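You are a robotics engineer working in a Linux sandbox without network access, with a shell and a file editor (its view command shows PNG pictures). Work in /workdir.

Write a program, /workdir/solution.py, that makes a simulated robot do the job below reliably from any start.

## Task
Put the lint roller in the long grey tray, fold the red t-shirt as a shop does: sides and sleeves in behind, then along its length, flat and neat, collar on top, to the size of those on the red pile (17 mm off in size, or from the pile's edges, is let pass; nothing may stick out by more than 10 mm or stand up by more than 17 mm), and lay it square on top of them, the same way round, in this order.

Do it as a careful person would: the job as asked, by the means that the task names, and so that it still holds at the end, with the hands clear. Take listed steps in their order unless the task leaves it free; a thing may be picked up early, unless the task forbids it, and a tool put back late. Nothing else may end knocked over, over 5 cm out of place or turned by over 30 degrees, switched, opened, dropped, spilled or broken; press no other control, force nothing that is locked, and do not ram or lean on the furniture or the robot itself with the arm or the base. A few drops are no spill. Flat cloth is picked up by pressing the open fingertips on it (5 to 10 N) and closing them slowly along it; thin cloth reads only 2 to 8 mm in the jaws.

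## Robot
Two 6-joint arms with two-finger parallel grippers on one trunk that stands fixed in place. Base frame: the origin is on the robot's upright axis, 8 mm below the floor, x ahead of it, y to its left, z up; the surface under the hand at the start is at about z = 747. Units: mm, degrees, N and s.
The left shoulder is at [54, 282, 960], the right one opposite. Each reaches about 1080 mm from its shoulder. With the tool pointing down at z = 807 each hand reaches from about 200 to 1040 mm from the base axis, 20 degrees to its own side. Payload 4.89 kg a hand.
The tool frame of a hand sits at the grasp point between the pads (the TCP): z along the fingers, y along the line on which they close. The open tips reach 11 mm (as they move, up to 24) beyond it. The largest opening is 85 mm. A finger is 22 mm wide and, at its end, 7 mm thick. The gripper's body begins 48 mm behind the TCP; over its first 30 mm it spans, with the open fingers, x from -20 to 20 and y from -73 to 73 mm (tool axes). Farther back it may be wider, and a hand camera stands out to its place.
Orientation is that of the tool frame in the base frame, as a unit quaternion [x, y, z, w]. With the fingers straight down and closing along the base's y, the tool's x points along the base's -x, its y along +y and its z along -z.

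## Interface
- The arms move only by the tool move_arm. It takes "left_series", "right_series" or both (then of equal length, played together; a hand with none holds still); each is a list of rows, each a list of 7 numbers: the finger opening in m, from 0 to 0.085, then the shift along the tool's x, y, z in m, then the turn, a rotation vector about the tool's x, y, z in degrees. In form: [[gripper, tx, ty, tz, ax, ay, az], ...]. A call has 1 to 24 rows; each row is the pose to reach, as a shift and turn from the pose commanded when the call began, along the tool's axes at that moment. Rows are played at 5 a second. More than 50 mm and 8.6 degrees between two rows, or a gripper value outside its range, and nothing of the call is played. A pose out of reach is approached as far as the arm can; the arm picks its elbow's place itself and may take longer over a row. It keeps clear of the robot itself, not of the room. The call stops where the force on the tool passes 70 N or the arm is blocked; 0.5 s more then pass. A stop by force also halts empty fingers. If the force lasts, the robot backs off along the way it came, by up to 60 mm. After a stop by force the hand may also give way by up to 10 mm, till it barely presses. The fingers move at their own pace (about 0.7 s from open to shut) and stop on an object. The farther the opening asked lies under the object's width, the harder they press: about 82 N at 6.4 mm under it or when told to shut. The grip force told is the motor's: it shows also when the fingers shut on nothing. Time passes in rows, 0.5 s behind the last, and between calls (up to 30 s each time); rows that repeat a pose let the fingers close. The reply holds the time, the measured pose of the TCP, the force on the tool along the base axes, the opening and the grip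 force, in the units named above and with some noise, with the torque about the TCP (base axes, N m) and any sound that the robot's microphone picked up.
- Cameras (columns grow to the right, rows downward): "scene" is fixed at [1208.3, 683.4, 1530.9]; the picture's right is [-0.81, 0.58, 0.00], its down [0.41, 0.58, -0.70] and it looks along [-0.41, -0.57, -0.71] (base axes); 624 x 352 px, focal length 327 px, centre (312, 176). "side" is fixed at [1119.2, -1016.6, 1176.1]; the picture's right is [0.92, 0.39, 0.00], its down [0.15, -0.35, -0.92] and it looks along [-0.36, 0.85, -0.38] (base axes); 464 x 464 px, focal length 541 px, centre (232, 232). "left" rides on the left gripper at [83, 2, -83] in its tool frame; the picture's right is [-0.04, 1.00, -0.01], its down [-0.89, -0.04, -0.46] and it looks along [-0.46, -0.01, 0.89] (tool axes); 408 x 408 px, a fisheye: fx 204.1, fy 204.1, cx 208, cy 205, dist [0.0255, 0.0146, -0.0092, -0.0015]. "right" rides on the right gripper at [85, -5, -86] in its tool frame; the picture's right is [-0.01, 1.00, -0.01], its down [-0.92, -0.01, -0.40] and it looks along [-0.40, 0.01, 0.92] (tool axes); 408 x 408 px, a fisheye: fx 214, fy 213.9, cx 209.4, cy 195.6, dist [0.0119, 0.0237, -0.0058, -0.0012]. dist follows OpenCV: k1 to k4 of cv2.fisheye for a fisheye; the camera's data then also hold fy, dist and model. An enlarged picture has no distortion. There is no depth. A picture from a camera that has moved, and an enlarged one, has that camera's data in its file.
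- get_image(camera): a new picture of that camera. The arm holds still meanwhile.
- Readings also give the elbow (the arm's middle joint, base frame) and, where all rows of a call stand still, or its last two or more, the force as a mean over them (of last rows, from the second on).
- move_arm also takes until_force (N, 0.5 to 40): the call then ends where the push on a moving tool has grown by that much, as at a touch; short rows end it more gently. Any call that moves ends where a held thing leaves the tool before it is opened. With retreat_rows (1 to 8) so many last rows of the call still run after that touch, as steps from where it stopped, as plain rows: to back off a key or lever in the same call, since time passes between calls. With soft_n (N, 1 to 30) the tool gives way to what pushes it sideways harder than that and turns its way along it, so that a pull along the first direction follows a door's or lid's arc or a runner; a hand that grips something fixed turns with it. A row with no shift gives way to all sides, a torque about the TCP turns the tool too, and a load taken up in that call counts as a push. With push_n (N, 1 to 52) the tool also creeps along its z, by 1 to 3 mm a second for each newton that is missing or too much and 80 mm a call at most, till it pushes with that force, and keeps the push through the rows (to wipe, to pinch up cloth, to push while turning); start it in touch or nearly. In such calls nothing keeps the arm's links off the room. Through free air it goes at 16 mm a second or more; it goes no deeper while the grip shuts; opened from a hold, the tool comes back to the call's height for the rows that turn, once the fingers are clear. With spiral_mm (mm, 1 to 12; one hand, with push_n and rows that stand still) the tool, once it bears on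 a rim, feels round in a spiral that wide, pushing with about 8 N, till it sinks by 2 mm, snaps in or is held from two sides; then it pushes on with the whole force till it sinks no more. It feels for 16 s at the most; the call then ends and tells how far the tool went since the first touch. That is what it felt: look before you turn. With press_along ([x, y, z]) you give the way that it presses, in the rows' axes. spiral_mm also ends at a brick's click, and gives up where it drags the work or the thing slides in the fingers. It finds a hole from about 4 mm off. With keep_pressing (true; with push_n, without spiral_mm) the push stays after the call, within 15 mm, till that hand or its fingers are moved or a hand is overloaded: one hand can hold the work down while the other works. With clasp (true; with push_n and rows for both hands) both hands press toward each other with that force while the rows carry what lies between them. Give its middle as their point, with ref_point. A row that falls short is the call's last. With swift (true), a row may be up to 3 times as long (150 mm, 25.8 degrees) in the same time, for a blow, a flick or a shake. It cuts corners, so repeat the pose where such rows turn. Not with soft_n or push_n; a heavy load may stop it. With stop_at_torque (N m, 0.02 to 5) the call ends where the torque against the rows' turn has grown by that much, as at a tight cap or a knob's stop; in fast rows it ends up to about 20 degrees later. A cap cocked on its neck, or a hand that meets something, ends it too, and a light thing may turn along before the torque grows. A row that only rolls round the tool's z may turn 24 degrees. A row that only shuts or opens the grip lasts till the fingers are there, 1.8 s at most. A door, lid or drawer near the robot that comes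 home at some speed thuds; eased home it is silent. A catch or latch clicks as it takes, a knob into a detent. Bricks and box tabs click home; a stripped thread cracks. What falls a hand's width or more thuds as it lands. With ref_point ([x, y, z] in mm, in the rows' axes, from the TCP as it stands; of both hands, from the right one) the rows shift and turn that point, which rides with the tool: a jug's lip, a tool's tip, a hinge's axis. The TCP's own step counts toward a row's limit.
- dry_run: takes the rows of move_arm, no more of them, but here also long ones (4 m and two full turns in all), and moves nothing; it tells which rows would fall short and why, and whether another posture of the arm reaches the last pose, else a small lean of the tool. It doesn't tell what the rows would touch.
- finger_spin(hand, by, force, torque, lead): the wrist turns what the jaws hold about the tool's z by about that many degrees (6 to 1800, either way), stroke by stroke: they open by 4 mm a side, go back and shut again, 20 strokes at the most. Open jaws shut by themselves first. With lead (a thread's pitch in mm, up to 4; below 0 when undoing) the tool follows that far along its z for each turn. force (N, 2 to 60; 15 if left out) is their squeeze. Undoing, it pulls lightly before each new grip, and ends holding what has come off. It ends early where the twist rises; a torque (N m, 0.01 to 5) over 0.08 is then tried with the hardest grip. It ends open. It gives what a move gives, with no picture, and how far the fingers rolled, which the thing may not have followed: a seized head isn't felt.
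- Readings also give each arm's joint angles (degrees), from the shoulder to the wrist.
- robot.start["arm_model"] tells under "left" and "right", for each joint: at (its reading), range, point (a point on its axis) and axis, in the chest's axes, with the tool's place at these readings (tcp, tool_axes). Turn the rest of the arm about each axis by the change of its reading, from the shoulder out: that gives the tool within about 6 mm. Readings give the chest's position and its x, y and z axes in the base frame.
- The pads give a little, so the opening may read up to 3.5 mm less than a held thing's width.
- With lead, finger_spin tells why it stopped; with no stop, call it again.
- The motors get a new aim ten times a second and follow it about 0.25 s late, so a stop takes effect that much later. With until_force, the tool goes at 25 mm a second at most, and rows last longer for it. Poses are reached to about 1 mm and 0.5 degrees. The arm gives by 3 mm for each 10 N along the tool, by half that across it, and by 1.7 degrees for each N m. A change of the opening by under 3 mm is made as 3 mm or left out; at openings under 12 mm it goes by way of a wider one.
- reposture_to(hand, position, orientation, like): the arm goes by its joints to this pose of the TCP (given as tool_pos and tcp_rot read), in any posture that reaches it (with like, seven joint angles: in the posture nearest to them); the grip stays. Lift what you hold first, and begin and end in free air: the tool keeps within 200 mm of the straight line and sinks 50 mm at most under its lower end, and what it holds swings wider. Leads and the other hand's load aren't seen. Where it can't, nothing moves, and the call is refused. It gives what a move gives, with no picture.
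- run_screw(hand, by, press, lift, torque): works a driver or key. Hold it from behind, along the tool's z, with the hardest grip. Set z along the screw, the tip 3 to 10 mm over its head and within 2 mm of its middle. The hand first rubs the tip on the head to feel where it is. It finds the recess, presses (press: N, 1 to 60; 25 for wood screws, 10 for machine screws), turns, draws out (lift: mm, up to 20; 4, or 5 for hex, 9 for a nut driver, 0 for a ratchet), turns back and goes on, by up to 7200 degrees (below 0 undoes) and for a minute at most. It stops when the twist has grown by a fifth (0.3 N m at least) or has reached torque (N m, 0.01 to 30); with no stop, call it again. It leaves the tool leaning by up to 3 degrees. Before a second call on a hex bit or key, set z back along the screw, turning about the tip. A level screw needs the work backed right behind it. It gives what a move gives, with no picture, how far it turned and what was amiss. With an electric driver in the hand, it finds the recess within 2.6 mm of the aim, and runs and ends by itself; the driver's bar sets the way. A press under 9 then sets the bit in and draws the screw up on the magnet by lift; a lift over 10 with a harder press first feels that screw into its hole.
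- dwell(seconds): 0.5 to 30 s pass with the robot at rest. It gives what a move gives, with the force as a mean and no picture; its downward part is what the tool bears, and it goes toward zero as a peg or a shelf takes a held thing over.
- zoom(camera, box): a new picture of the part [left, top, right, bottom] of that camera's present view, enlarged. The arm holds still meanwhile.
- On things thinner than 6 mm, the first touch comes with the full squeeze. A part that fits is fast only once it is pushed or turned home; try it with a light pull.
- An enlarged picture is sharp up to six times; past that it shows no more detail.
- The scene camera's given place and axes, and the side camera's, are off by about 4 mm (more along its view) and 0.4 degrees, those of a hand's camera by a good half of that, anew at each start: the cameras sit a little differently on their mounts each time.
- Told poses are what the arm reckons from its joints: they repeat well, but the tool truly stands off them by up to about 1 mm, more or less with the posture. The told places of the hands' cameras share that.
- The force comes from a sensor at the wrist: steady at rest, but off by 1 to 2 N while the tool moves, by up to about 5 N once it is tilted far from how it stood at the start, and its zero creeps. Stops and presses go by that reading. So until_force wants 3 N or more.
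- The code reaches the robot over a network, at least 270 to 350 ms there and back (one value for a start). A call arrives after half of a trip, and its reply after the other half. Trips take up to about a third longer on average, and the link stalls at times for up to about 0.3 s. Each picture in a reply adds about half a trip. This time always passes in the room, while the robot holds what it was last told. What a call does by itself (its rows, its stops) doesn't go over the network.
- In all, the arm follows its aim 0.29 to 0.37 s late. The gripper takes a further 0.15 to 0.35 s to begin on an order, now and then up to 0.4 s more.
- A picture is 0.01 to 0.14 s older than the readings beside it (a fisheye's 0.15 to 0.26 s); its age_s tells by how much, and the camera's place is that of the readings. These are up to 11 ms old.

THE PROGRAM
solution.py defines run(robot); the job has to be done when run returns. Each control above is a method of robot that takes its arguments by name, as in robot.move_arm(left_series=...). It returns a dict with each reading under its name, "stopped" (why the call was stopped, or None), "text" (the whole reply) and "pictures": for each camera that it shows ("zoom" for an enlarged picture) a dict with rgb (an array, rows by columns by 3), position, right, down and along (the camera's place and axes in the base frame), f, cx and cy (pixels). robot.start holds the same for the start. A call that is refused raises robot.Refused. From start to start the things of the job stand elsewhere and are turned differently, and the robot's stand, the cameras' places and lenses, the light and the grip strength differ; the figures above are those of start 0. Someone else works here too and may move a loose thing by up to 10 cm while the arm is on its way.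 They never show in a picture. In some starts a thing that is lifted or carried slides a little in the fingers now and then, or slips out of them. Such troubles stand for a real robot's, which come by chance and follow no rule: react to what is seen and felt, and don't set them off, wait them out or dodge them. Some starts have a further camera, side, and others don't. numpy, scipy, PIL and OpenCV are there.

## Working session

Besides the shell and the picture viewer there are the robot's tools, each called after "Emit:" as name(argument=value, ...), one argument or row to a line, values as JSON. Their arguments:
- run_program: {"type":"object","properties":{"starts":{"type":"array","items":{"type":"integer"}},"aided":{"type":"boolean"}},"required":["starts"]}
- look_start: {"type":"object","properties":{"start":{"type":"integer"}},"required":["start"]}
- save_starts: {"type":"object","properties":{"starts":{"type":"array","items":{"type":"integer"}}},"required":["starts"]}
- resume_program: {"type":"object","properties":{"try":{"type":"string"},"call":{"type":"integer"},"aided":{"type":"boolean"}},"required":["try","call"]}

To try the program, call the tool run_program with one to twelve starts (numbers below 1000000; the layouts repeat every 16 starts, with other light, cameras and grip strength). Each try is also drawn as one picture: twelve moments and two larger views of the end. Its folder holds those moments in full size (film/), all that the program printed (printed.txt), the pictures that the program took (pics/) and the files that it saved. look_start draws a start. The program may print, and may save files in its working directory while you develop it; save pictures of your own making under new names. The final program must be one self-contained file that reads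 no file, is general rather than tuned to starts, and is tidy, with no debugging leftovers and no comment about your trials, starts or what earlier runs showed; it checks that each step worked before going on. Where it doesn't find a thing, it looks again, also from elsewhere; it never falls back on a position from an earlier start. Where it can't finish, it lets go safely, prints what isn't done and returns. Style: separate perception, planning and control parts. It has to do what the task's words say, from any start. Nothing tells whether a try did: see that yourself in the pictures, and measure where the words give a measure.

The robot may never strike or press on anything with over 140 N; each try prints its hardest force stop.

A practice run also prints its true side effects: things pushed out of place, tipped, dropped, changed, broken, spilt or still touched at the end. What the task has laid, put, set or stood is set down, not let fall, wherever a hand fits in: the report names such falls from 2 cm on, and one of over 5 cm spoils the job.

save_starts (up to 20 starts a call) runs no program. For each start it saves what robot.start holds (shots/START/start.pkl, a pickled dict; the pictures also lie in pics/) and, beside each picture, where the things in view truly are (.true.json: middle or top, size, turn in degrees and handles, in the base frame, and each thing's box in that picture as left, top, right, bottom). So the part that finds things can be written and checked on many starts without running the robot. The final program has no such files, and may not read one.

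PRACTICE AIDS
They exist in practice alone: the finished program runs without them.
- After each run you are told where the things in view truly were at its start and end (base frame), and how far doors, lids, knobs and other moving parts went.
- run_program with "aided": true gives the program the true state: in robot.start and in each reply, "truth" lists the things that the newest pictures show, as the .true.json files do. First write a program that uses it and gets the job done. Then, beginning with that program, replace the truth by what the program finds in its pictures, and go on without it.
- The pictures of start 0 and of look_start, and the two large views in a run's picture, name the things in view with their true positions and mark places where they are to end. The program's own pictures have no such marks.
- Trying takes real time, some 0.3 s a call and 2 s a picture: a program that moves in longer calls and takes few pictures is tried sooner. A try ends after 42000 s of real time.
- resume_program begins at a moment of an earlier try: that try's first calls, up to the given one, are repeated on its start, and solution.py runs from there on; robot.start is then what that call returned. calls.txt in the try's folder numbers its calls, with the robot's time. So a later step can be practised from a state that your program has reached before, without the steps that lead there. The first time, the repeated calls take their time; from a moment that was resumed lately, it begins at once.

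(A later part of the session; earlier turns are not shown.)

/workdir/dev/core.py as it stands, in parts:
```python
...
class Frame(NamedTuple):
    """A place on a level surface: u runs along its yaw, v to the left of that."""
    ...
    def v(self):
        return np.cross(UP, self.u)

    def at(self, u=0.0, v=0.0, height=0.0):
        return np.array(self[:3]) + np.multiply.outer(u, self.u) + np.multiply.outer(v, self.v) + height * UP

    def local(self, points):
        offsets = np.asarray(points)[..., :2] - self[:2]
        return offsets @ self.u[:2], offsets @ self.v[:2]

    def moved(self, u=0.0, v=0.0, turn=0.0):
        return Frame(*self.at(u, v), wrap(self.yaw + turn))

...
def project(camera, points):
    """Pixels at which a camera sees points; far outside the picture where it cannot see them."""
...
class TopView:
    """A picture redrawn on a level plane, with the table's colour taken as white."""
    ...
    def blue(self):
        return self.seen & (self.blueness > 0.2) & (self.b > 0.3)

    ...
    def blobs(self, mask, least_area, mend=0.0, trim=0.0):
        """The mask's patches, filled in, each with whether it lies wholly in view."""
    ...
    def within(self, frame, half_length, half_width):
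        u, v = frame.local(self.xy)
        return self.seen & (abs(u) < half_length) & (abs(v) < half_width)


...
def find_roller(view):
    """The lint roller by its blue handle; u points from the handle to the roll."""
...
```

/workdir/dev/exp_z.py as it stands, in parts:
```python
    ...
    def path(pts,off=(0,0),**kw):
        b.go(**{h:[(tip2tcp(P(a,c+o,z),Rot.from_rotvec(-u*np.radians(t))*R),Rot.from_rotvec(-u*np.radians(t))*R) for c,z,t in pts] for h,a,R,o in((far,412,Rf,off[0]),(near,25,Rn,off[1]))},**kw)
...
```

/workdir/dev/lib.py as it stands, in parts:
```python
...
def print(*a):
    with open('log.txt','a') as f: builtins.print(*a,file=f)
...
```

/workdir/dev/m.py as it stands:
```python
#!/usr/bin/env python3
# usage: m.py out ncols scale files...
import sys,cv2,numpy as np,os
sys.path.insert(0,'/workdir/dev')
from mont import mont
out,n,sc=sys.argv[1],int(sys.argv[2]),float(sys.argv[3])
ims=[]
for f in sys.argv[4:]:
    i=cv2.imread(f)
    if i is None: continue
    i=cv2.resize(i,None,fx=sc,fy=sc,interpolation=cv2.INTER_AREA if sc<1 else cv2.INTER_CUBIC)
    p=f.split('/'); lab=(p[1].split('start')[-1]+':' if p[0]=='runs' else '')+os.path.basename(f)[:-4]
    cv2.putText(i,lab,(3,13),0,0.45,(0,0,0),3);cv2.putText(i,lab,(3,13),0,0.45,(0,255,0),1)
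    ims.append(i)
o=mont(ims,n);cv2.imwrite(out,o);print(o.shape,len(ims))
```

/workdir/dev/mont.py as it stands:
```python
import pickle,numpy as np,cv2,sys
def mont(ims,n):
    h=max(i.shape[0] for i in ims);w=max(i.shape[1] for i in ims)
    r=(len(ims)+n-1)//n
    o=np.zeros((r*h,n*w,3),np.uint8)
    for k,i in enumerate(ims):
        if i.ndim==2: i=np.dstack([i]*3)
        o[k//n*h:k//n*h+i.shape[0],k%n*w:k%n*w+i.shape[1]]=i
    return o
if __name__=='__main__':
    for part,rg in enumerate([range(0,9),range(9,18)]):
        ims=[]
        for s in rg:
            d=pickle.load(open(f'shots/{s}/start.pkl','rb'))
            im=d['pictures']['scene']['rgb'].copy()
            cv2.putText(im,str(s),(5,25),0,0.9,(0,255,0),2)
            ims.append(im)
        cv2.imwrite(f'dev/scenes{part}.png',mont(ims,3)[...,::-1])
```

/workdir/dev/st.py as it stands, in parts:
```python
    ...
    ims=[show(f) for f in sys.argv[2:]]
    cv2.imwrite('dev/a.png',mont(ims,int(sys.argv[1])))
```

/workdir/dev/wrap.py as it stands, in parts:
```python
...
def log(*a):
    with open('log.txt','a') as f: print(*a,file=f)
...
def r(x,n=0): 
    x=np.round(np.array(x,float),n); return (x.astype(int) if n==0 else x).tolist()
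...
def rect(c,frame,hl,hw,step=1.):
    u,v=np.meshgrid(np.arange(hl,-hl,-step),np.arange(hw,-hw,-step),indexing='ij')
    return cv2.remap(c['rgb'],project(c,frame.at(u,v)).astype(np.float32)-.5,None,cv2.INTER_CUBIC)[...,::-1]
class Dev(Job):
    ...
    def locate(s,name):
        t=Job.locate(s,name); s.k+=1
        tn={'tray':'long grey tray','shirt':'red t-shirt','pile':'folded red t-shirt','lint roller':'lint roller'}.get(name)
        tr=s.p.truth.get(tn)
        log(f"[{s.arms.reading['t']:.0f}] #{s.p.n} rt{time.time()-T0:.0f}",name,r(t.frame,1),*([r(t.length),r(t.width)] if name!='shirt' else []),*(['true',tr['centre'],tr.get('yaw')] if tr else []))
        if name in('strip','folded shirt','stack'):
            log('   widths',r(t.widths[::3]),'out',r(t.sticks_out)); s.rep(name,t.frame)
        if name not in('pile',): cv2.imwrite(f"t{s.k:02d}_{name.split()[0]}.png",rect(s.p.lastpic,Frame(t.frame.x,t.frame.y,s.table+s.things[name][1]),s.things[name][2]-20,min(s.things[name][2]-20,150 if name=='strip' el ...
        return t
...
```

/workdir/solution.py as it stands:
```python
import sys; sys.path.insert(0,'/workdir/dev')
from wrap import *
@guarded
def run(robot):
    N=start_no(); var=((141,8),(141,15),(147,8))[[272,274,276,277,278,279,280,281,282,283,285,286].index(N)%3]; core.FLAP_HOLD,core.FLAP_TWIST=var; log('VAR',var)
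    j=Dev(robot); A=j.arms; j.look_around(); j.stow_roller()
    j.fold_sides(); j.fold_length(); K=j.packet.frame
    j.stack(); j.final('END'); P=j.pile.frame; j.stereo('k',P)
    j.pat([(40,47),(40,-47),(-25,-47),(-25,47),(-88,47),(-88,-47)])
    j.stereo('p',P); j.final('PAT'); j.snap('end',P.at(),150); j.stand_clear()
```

```bash
cd /workdir; cp solution.py dev/exp_019.py; cp dev/core.py dev/core_019.py; python3 dev/d.py 019; tail -1 runs/019_start276/moves.txt | cut -c1-420; grep -v "^ " runs/019_start272/log.txt | cut -c1-110 | head -16;  python3 dev/m.py dev/b.png 7 0.9 runs/019_*/t*_folded.png runs/019_*/t*_stack.png
```

```text
== 272 (141,8)
  !core.Trouble: the lint roller would not go into the tray
== 274 (141,15) g4.0/3.2
 strip L427 [174,175,166] neck v7 top20 g7.6/6.8
 folde L219 [162,160,158,160,167,175,177] hem[87,48][91,-1] neck[94,-3] top38 bite [6.8,6.0]
 stack L218 [155,160,159,162,170,177,177] hem[104,33][100,0] neck[83,-11] top37 corn[[96,86],[-103,76],[-97,-81],[78,-97]] pat32
== 276 (147,8)
  !dry right hand would fall short: row 16 (row 16: the arm would meet the other arm; short by 16.0 mm and 1.0 degrees; another posture of the arm reache
  !dry right hand would fall short: row 15,16,17 (row 15: the arm would meet the other arm; short by 12.0 mm and 1.0 degrees; another posture of the arm  g2.1/2.3
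 strip L438 [173,173,170] neck v-3 top25 g6.4/6.0
 folde L223 [166,156,161,164,167,167,166] hem[102,70][82,14] neck[101,-5] top38 bite [3.9,5.3]
  !core.FellShort: a hand fell short of its way
== 277 (141,8) g3.9/3.2
 strip L441 [183,182,178] neck v-1 top21 g6.9/6.9
 folde L227 [173,169,174,177,179,180,179,178] hem[91,22][82,-3] neck[101,-4] top34 bite [5.5,4.4]
 stack L229 [168,170,178,185,187,191,190,190] hem[102,6][100,-1] neck[102,-3] top34 corn[[91,88],[-97,85],[-91,-83],[96,-95]] pat28
== 278 (141,15) g4.3/3.6
 strip L446 [177,175,170] neck v-12 top24 g7.2/7.9
 folde L234 [169,168,169,171,173,173,175,169] hem[77,37][81,7] neck[104,-11] top39 bite [6.8,6.1]
 stack L233 [165,170,178,185,189,191,191,192] hem[85,22][92,-4] neck[104,-27] top46 corn[[-102,72],[-97,-86],[95,-105],[99,63]] pat32
== 279 (147,8) g3.9/3.1
 strip L439 [181,180,172] neck v-3 top21 g6.8/6.5
 folde L228 [172,168,165,173,178,180,183,186] hem[88,36][85,-15] neck[103,-5] top34 bite [5.7,5.7]
 stack L232 [174,169,170,178,182,185,188,191] hem[96,22][96,-7] neck[95,-2] top35 corn[[86,86],[-111,73],[-99,-84],[90,-97]] pat28
== 280 (141,8) g3.6/2.7
 strip L444 [192,185,171] neck v0 top30 g6.5/7.7
 folde L240 [181,175,177,181,187,190,190,188] hem[85,56][85,-37] neck[109,-4] top45 bite [5.3,5.3]
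 stack L235 [180,179,183,190,197,204,207,208] hem[95,39][95,-22] neck[107,-12] top43 corn[[-100,89],[-107,-79],[95,-102],[90,88]] pat32
== 281 (141,15) g4.0/3.2
 strip L434 [185,181,173] neck v3 top26 g7.2/7.2
 folde L223 [177,169,169,172,170,169,178] hem[88,32][66,-61] neck[94,7] top42 bite [6.8,6.5]
 stack L218 [179,167,172,177,176,179,183] hem[107,16][112,-42] neck[93,21] top43 corn[[107,76],[-94,84],[-84,-91],[92,-85]] pat34
== 282 (147,8) g4.4/4.1
 strip L426 [180,175,164] neck v1 top23 g7.0/7.0
 folde L222 [175,172,172,175,176,179,179] hem[93,30][78,-29] neck[98,-1] top40 bite [6.3,5.9]
 stack L218 [174,171,176,181,187,192,192] hem[102,22][116,-34] neck[96,5] top33 corn[[101,88],[-105,86],[-96,-89],[110,-80]] pat30
== 283 (141,8) g4.1/2.7
 strip L436 [180,179,174] neck v3 top20 g8.0/8.0
 folde L224 [170,163,168,175,179,183,186] hem[91,46][84,-6] neck[100,-5] top31 bite [6.5,6.0]
 stack L222 [170,165,171,178,184,187,191] hem[78,22][81,-14] neck[90,2] top36 corn[[-104,83],[-103,-82],[88,-96],[88,87]] pat32
== 285 (141,15) g3.9/3.1
 strip L429 [175,175,165] neck v1 top21 g7.0/7.0
 folde L219 [166,162,158,163,167,173,176] hem[66,32][82,9] neck[95,-4] top36 bite [6.6,5.5]
 stack L216 [164,163,166,168,172,177,178] hem[116,27][103,5] neck[99,-10] top41 corn[[-86,87],[-90,-71],[89,-93],[115,72]] pat34
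== 286 (147,8) g3.9/2.7
 strip L436 [186,179,174] neck v-10 top20 g7.0/6.6
 folde L222 [179,174,171,175,177,183,183] hem[91,23][88,-12] neck[100,-10] top33 bite [5.9,5.5]
 stack L222 [174,172,168,173,178,184,186] hem[116,20][102,2] neck[109,-4] top37 corn[[109,85],[-85,89],[-79,-88],[105,-87]] pat32
91 [192] rt1047 l:[485.8, -350.7, 843.0] g29.9 F[3.8, -1.0, -1.0] r:[486.8, -426.9, 835.8] g29.9 F[-1.6, -0.3, 2.0]  ["right hand out of reach, approached as far as the arm can: row 1 (row 1: the arm would meet the robot's body; short by 15.0 mm and 4.0 degrees)"]
VAR (141, 8)
[10] #5 rt13 shirt [777.3, -24.6, 755.0, 1.4] true [781.0, -27.0, 750.0] None
[14] #7 rt17 tray [899.8, -477.0, 755.0, -93.0] 256 94 true [903.0, -479.0, 760.0] -93.0
[18] #10 rt22 lint roller [894.2, 388.6, 755.0, -61.2] 218 25 true [896.0, 390.0, 771.0] -151.0
[45] #24 rt45 lint roller [654.9, 192.4, 747.7, 1.5] 219 25 true [660.0, 195.0, 771.0] -89.0
[57] #29 rt55 lint roller [657.4, 192.7, 747.7, 1.6] 222 24 true [660.0, 195.0, 771.0] -89.0
[70] #34 rt65 lint roller [657.7, 192.4, 747.7, 1.5] 223 25 true [660.0, 195.0, 771.0] -89.0
[82] #39 rt76 lint roller [657.9, 192.3, 747.7, 1.4] 223 24 true [660.0, 195.0, 771.0] -89.0
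[94] #44 rt86 lint roller [657.3, 192.1, 747.7, 1.3] 223 25 true [660.0, 195.0, 771.0] -89.0
[106] #49 rt95 lint roller [657.6, 192.2, 747.7, 1.3] 223 25 true [660.0, 195.0, 771.0] -89.0
[118] #54 rt105 lint roller [657.8, 192.3, 747.7, 1.4] 223 25 true [660.0, 195.0, 771.0] -89.0
[131] #59 rt115 lint roller [657.2, 192.2, 747.7, 1.3] 223 25 true [660.0, 195.0, 771.0] -89.0
[142] #64 rt124 lint roller [657.5, 192.6, 747.7, 1.4] 223 25 true [660.0, 195.0, 771.0] -89.0
[154] #69 rt134 lint roller [657.8, 192.4, 747.7, 1.4] 223 25 true [660.0, 195.0, 771.0] -89.0
[166] #74 rt145 lint roller [657.1, 192.2, 747.7, 1.3] 223 25 true [660.0, 195.0, 771.0] -89.0
Traceback (most recent call last):
(783, 1827, 3) 21
```

View /workdir/dev/b.png

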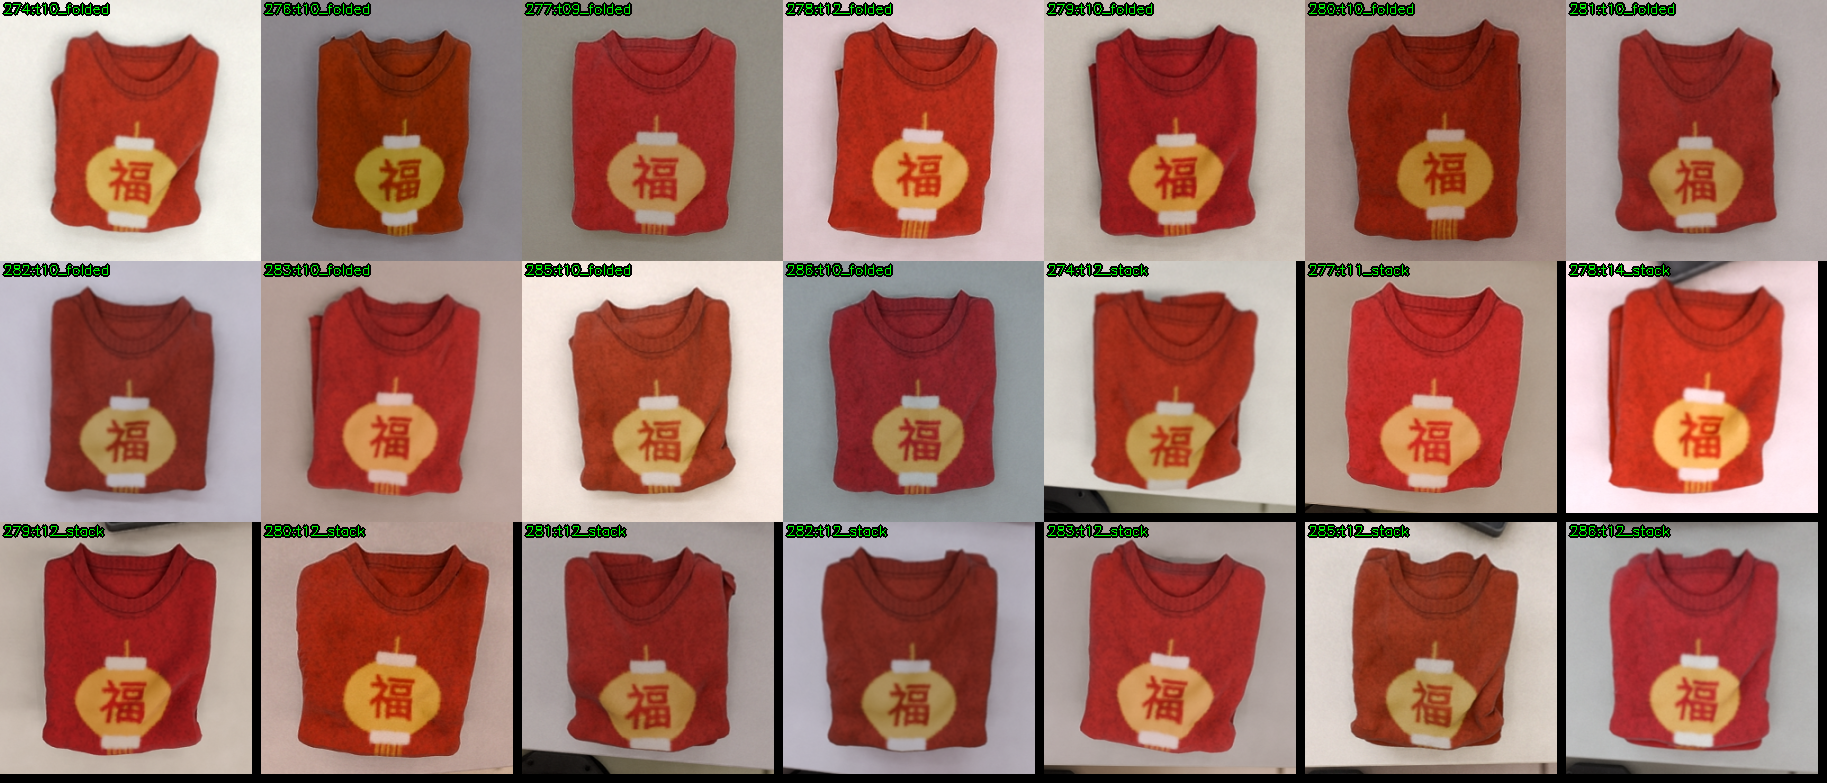

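```bash
cd /workdir; python3 - <<'E'
import sys,glob,pickle,re,ast; sys.path.insert(0,'/workdir/dev')
from wrap import *
for d in sorted(glob.glob('runs/019_*')):
    t=open(d+'/log.txt').read().replace(', ',',')
    m=re.search(r'\] strip|strip \[.*?\] (\d+)',t); 
    if not m: continue
    o=re.search(r'strip own (\S+) neck (\S+)',t); own=ast.literal_eval(o[1]); n=ast.literal_eval(o[2])
    p=re.search(r'pile \[.*?\] (\d+) (\d+)',t)
    print(d[-3:],m[1],own[0][0],own[1][0],n[0],'true',n[0]-(own[0][0]+own[1][0])/2,'pile',p[1],p[2])
fs=sorted(glob.glob('runs/019_start272/c0[23]*.pkl')); print(fs)
c,_=pickle.load(open('runs/019_start272/c026_right_right.pkl','rb'))
V=TopView(c,Frame(686,193,747.7+26,1.5),200,200)
print(find_roller(V))
for b,w in V.blobs(V.blue,300,mend=5,trim=7): print(b.sum(),w,np.ptp(V.xy[b],axis=0))
cv2.imwrite('dev/a.png',np.hstack([c['rgb'][:400,:,::-1],rect(c,V.frame,200,200),np.dstack([np.uint8(V.blue[::-1,::-1]*255)]*3)]))
E
```

```text
274 427 -224 -216 209 true 429.0 pile 214 175
276 438 -224 -214 211 true 430.0 pile 220 181
277 441 -223 -220 210 true 431.5 pile 220 180
278 446 -221 -220 212 true 432.5 pile 221 180
279 439 -225 -218 210 true 431.5 pile 220 180
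280 444 -221 -217 211 true 430.0 pile 222 181
281 434 -220 -225 207 true 429.5 pile 217 177
282 426 -214 -220 213 true 430.0 pile 215 175
283 436 -221 -215 212 true 430.0 pile 220 180
285 429 -224 -216 208 true 428.0 pile 216 176
286 436 -223 -220 207 true 428.5 pile 216 177
['runs/019_start272/c023_left_left.pkl', 'runs/019_start272/c024_left_zoom.pkl', 'runs/019_start272/c026_right_right.pkl', 'runs/019_start272/c028_left_left.pkl', 'runs/019_start272/c029_left_zoom.pkl', 'runs/019_start272/c031_right_right.pkl', 'runs/019_start272/c033_left_left.pkl', 'runs/019_start272/c034_left_zoom.pkl', 'runs/019_start272/c036_right_right.pkl', 'runs/019_start272/c038_left_left.pkl', 'runs/019_start272/c039_left_zoom.pkl']
Box(frame=Frame(x=np.float64(666.1625534963754), y=np.float64(194.58924597181561), z=np.float64(773.7), yaw=np.float64(1.758702566990337)), length=np.float64(170.50241728355795), width=np.float64(25.990725246502542), whole=np.False_)
2393 True [91.88994305 38.09168614]
```

View /workdir/dev/a.png

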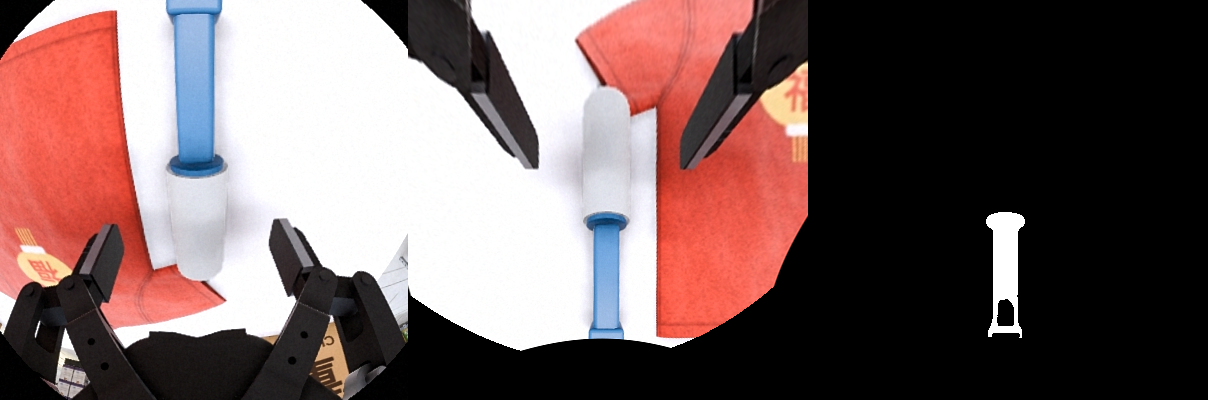

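```bash
cd /workdir; python3 - <<'E'
import sys,glob,pickle,re,ast; sys.path.insert(0,'/workdir/dev')
from wrap import *
for d in sorted(glob.glob('runs/01[79]_*')):
    t=open(d+'/log.txt').read().replace(', ',',')
    m=re.search(r'strip (\[.*?\]) (\d+)',t); 
    if not m: continue
    S=ast.literal_eval(m[1])
    o=re.search(r'strip own (\S+) neck (\S+)',t); own=ast.literal_eval(o[1]); n=ast.literal_eval(o[2])
    p=re.search(r'pile \[.*?\] (\d+) (\d+)',t); v=ast.literal_eval(re.search(r'shirt (\[.*?\])',t)[1])
    cl=pickle.load(open(sorted(glob.glob(d+'/c*left_left.pkl'))[0],'rb'))[0]; cr=pickle.load(open(sorted(glob.glob(d+'/c*right_right.pkl'))[0],'rb'))
    print(d[-3:],'L',m[2],'y',round(S[1]),'true',n[0]-(own[0][0]+own[1][0])/2,'pile',p[1],p[2],'vis-felt %.1f'%(v[2]-S[2]),'f %.0f %.0f'%(cl['f'],cr[0]['f']),cr[1].get('folded red t-shirt',{}).get('size'))
E
```

```text
256 L 431 y 53 true 428.0 pile 219 178 vis-felt -4.7 f 202 197 [189.0, 229.0, 21.0]
257 L 438 y 21 true 430.5 pile 221 181 vis-felt 3.2 f 207 199 [189.0, 229.0, 21.0]
258 L 437 y 15 true 431.0 pile 221 181 vis-felt -0.7 f 200 208 [189.0, 229.0, 21.0]
259 L 440 y 33 true 431.0 pile 218 179 vis-felt 3.8 f 208 197 [189.0, 229.0, 21.0]
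261 L 429 y 47 true 430.0 pile 215 176 vis-felt 0.9 f 208 205 [189.0, 229.0, 21.0]
262 L 437 y 20 true 430.0 pile 219 179 vis-felt 7.1 f 212 199 [189.0, 229.0, 21.0]
265 L 436 y -9 true 428.5 pile 220 179 vis-felt 6.6 f 198 195 [189.0, 229.0, 21.0]
266 L 435 y -17 true 430.0 pile 217 177 vis-felt -1.9 f 211 202 [189.0, 229.0, 21.0]
267 L 436 y 64 true 427.5 pile 217 178 vis-felt 3.6 f 199 192 [189.0, 229.0, 21.0]
268 L 436 y -36 true 426.5 pile 220 180 vis-felt -0.4 f 218 213 [189.0, 229.0, 21.0]
269 L 438 y 39 true 429.5 pile 218 178 vis-felt 2.1 f 197 192 [189.0, 229.0, 21.0]
271 L 438 y -56 true 427.5 pile 221 181 vis-felt 6.6 f 197 208 [189.0, 229.0, 21.0]
274 L 427 y 16 true 429.0 pile 214 175 vis-felt -1.5 f 208 209 [189.0, 229.0, 21.0]
276 L 438 y 21 true 430.0 pile 220 181 vis-felt 10.4 f 204 198 [189.0, 229.0, 21.0]
277 L 441 y 27 true 431.5 pile 220 180 vis-felt 3.8 f 197 187 [189.0, 229.0, 21.0]
278 L 446 y 27 true 432.5 pile 221 180 vis-felt 3.5 f 189 194 [189.0, 229.0, 21.0]
279 L 439 y 23 true 431.5 pile 220 180 vis-felt -2.6 f 196 191 [189.0, 229.0, 21.0]
280 L 444 y -28 true 430.0 pile 222 181 vis-felt 3.0 f 216 196 [189.0, 229.0, 21.0]
281 L 434 y -10 true 429.5 pile 217 177 vis-felt 1.3 f 186 212 [189.0, 229.0, 21.0]
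282 L 426 y -11 true 430.0 pile 215 175 vis-felt 1.3 f 202 196 [189.0, 229.0, 21.0]
283 L 436 y 58 true 430.0 pile 220 180 vis-felt 3.1 f 198 213 [189.0, 229.0, 21.0]
285 L 429 y 31 true 428.0 pile 216 176 vis-felt 0.2 f 192 196 [189.0, 229.0, 21.0]
286 L 436 y 50 true 428.5 pile 216 177 vis-felt -0.7 f 212 216 [189.0, 229.0, 21.0]
```

```bash
cd /workdir; cat > dev/t_edge.py <<'E'
import sys,glob,pickle,re,ast; sys.path.insert(0,'/workdir/dev')
from wrap import *
def pic(d,n): return pickle.load(open(glob.glob(f'{d}/c{int(n):03d}_*.pkl')[0],'rb'))
def width(c,F,u,half):
    U,V=np.meshgrid(np.arange(u-15,u+15.),np.arange(-half-30,half+30,.25),indexing='ij')
    im=cv2.remap(c['rgb'].astype(np.float32),project(c,F.at(U,V)).astype(np.float32)-.5,None,cv2.INTER_LINEAR).mean(0); o=[]
    for gam in (1,2.2):
        w=0
        for s in (1,-1):
            g=im[::s,1][:240]**gam; a,b=np.median(g[20:60]),np.median(g[180:])
            w+=half+30-.25*np.argmax(g<(a+b)/2)
        o.append(round(w,1))
    return o,r(im[30]),r(im[200])
for d in sorted(glob.glob('runs/01[79]_*')):
    t=open(d+'/log.txt').read().replace(', ',',')
    p=re.search(r'#(\d+) rt\d+ pile (\[.*?\]) (\d+) (\d+)',t)
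    if not p: continue
    c,_=pic(d,p[1]); F=Frame(*ast.literal_eval(p[2])); F=F._replace(z=F.z+52)
    s=re.findall(r'#(\d+) rt\d+ shirt (\[.*?\])',t)[1]; c2,_=pic(d,s[0]); G=Frame(*ast.literal_eval(s[1])); G=G._replace(z=G.z+3)
    V=TopView(c2,G,300,300); mw=(V.red&V.within(G.moved(-20),15,200)); mw=np.ptp(G.local(V.xy[mw])[1])
    print(d[-3:],'pile',p[4],*width(c,F,-20,90),'shirt',round(mw),*width(c2,G,-20,166))
E
python3 dev/t_edge.py | sed 's/np.float64//g'
```

```text
256 pile 178 [(178.8), (180.0)] [169, 162, 161] [137, 42, 16] shirt 329 [(334.0), (335.0)] [178, 185, 170] [153, 73, 56]
257 pile 181 [(180.5), (181.5)] [153, 148, 136] [107, 26, 26] shirt 328 [(331.5), (333.5)] [186, 181, 191] [157, 50, 64]
258 pile 181 [(180.0), (180.8)] [194, 193, 185] [191, 40, 55] shirt 332 [(335.2), (336.2)] [230, 235, 225] [245, 88, 85]
259 pile 179 [(178.5), (179.5)] [253, 231, 221] [176, 45, 2] shirt 330 [(334.0), (335.5)] [210, 194, 195] [160, 53, 31]
261 pile 176 [(176.5), (177.8)] [159, 158, 149] [126, 41, 13] shirt 325 [(330.5), (331.8)] [158, 168, 167] [141, 65, 44]
262 pile 179 [(179.0), (180.0)] [148, 147, 141] [115, 29, 7] shirt 327 [(330.0), (331.2)] [196, 184, 189] [165, 54, 41]
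265 pile 179 [(178.5), (180.0)] [164, 162, 143] [149, 25, 1] shirt 329 [(332.5), (334.2)] [181, 187, 167] [161, 55, 28]
266 pile 177 [(177.2), (178.8)] [176, 175, 179] [136, 29, 32] shirt 327 [(329.8), (331.2)] [203, 193, 191] [174, 59, 52]
267 pile 178 [(177.0), (178.2)] [190, 199, 189] [147, 32, 37] shirt 328 [(331.2), (332.8)] [218, 211, 211] [185, 63, 64]
268 pile 180 [(179.0), (180.5)] [138, 144, 144] [116, 20, 12] shirt 322 [(323.2), (325.0)] [170, 166, 169] [158, 41, 44]
269 pile 178 [(178.5), (179.8)] [176, 160, 158] [134, 38, 24] shirt 329 [(333.2), (334.5)] [168, 171, 164] [139, 64, 46]
271 pile 181 [(180.2), (181.2)] [154, 133, 130] [127, 25, 14] shirt 323 [(325.0), (326.0)] [169, 160, 161] [154, 51, 52]
274 pile 175 [(174.5), (176.2)] [198, 193, 186] [148, 32, 13] shirt 323 [(328.0), (330.0)] [211, 199, 205] [161, 58, 45]
276 pile 181 [(179.8), (181.0)] [145, 145, 150] [130, 32, 0] shirt 333 [(335.2), (336.5)] [201, 199, 216] [209, 63, 41]
277 pile 180 [(178.5), (179.5)] [156, 140, 125] [170, 27, 17] shirt 331 [(334.0), (334.8)] [175, 162, 146] [189, 67, 60]
278 pile 180 [(180.5), (182.0)] [239, 216, 221] [192, 39, 7] shirt 333 [(335.2), (336.5)] [237, 236, 211] [209, 63, 41]
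279 pile 180 [(179.2), (180.5)] [206, 191, 178] [152, 20, 15] shirt 332 [(335.5), (337.5)] [195, 182, 171] [146, 27, 27]
280 pile 181 [(180.8), (182.0)] [167, 143, 134] [139, 24, 3] shirt 324 [(326.2), (327.2)] [158, 151, 138] [131, 45, 20]
281 pile 177 [(177.0), (178.0)] [179, 167, 166] [141, 29, 17] shirt 327 [(330.5), (332.0)] [194, 183, 175] [168, 54, 53]
282 pile 175 [(176.2), (177.8)] [176, 170, 179] [116, 31, 17] shirt 329 [(334.0), (335.2)] [227, 240, 241] [165, 72, 61]
283 pile 180 [(178.8), (179.8)] [177, 165, 162] [157, 31, 20] shirt 330 [(333.5), (334.5)] [190, 177, 182] [178, 65, 49]
285 pile 176 [(176.2), (177.8)] [218, 206, 197] [146, 43, 13] shirt 326 [(331.0), (332.5)] [236, 219, 211] [171, 65, 50]
286 pile 177 [(176.0), (177.5)] [182, 181, 179] [170, 34, 36] shirt 330 [(331.8), (333.0)] [189, 197, 191] [193, 69, 78]
```

```bash
cd /workdir; tail -4 runs/019_start276/moves.txt | cut -c1-420; tail -5 runs/019_start276/log.txt | cut -c1-200; grep -c dry runs/019_start276/calls.txt; grep -h "out of reach" runs/019_*/moves.txt | cut -c1-330; grep -h " dry" runs/019_*/log.txt | cut -c1-150; tail -12 runs/019_start274/calls.txt | cut -c1-150
```

```text
88 [185] rt918 l:[685.7, -383.3, 1032.4] g3.9 F[2.6, -2.9, -1.2] r:[673.0, -458.1, 1032.6] g5.3 F[-2.3, 0.3, 1.5]  
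89 [189] rt993 l:[494.7, -352.6, 831.6] g3.9 F[3.4, -2.6, 2.5] r:[485.7, -426.1, 836.0] g5.3 F[-1.5, 0.5, 1.8]  ["right hand out of reach, approached as far as the arm can: row 13 (row 13: the arm would meet the robot's body; short by 7.0 mm and 1.0 degrees)"]
90 [191] rt1031 l:[493.2, -352.1, 832.2] g29.9 F[3.0, -1.2, -0.6] r:[486.8, -426.9, 835.9] g29.9 F[-1.5, -0.4, 2.0]  
91 [192] rt1047 l:[485.8, -350.7, 843.0] g29.9 F[3.8, -1.0, -1.0] r:[486.8, -426.9, 835.8] g29.9 F[-1.6, -0.3, 2.0]  ["right hand out of reach, approached as far as the arm can: row 1 (row 1: the arm would meet the robot's body; short by 15.0 mm and 4.0 degrees)"]
           ~~~~~~~~~^^^^^^^^^^^^^^^^^
  File "/workdir/dev/core.py", line 650, in play
    raise FellShort('a hand fell short of its way')
core.FellShort: a hand fell short of its way

4
89 [189] rt993 l:[494.7, -352.6, 831.6] g3.9 F[3.4, -2.6, 2.5] r:[485.7, -426.1, 836.0] g5.3 F[-1.5, 0.5, 1.8]  ["right hand out of reach, approached as far as the arm can: row 13 (row 13: the arm would meet the robot's body; short by 7.0 mm and 1.0 degrees)"]
91 [192] rt1047 l:[485.8, -350.7, 843.0] g29.9 F[3.8, -1.0, -1.0] r:[486.8, -426.9, 835.8] g29.9 F[-1.6, -0.3, 2.0]  ["right hand out of reach, approached as far as the arm can: row 1 (row 1: the arm would meet the robot's body; short by 15.0 mm and 4.0 degrees)"]
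 dry right hand would fall short: row 16 (row 16: the arm would meet the other arm; short by 16.0 mm and 1.0 degrees; another posture of the arm reach
 dry right hand would fall short: row 15, 16, 17 (row 15: the arm would meet the other arm; short by 12.0 mm and 1.0 degrees; another posture of the a
94 220.9 s zoom
95 222.9 s move_arm
96 227.5 s move_arm
97 232.3 s move_arm
98 234.7 s move_arm
99 235.0 s get_image
100 235.5 s zoom
101 237.0 s move_arm
102 237.4 s get_image
103 237.8 s zoom
104 238.3 s zoom
105 240.6 s move_arm
```

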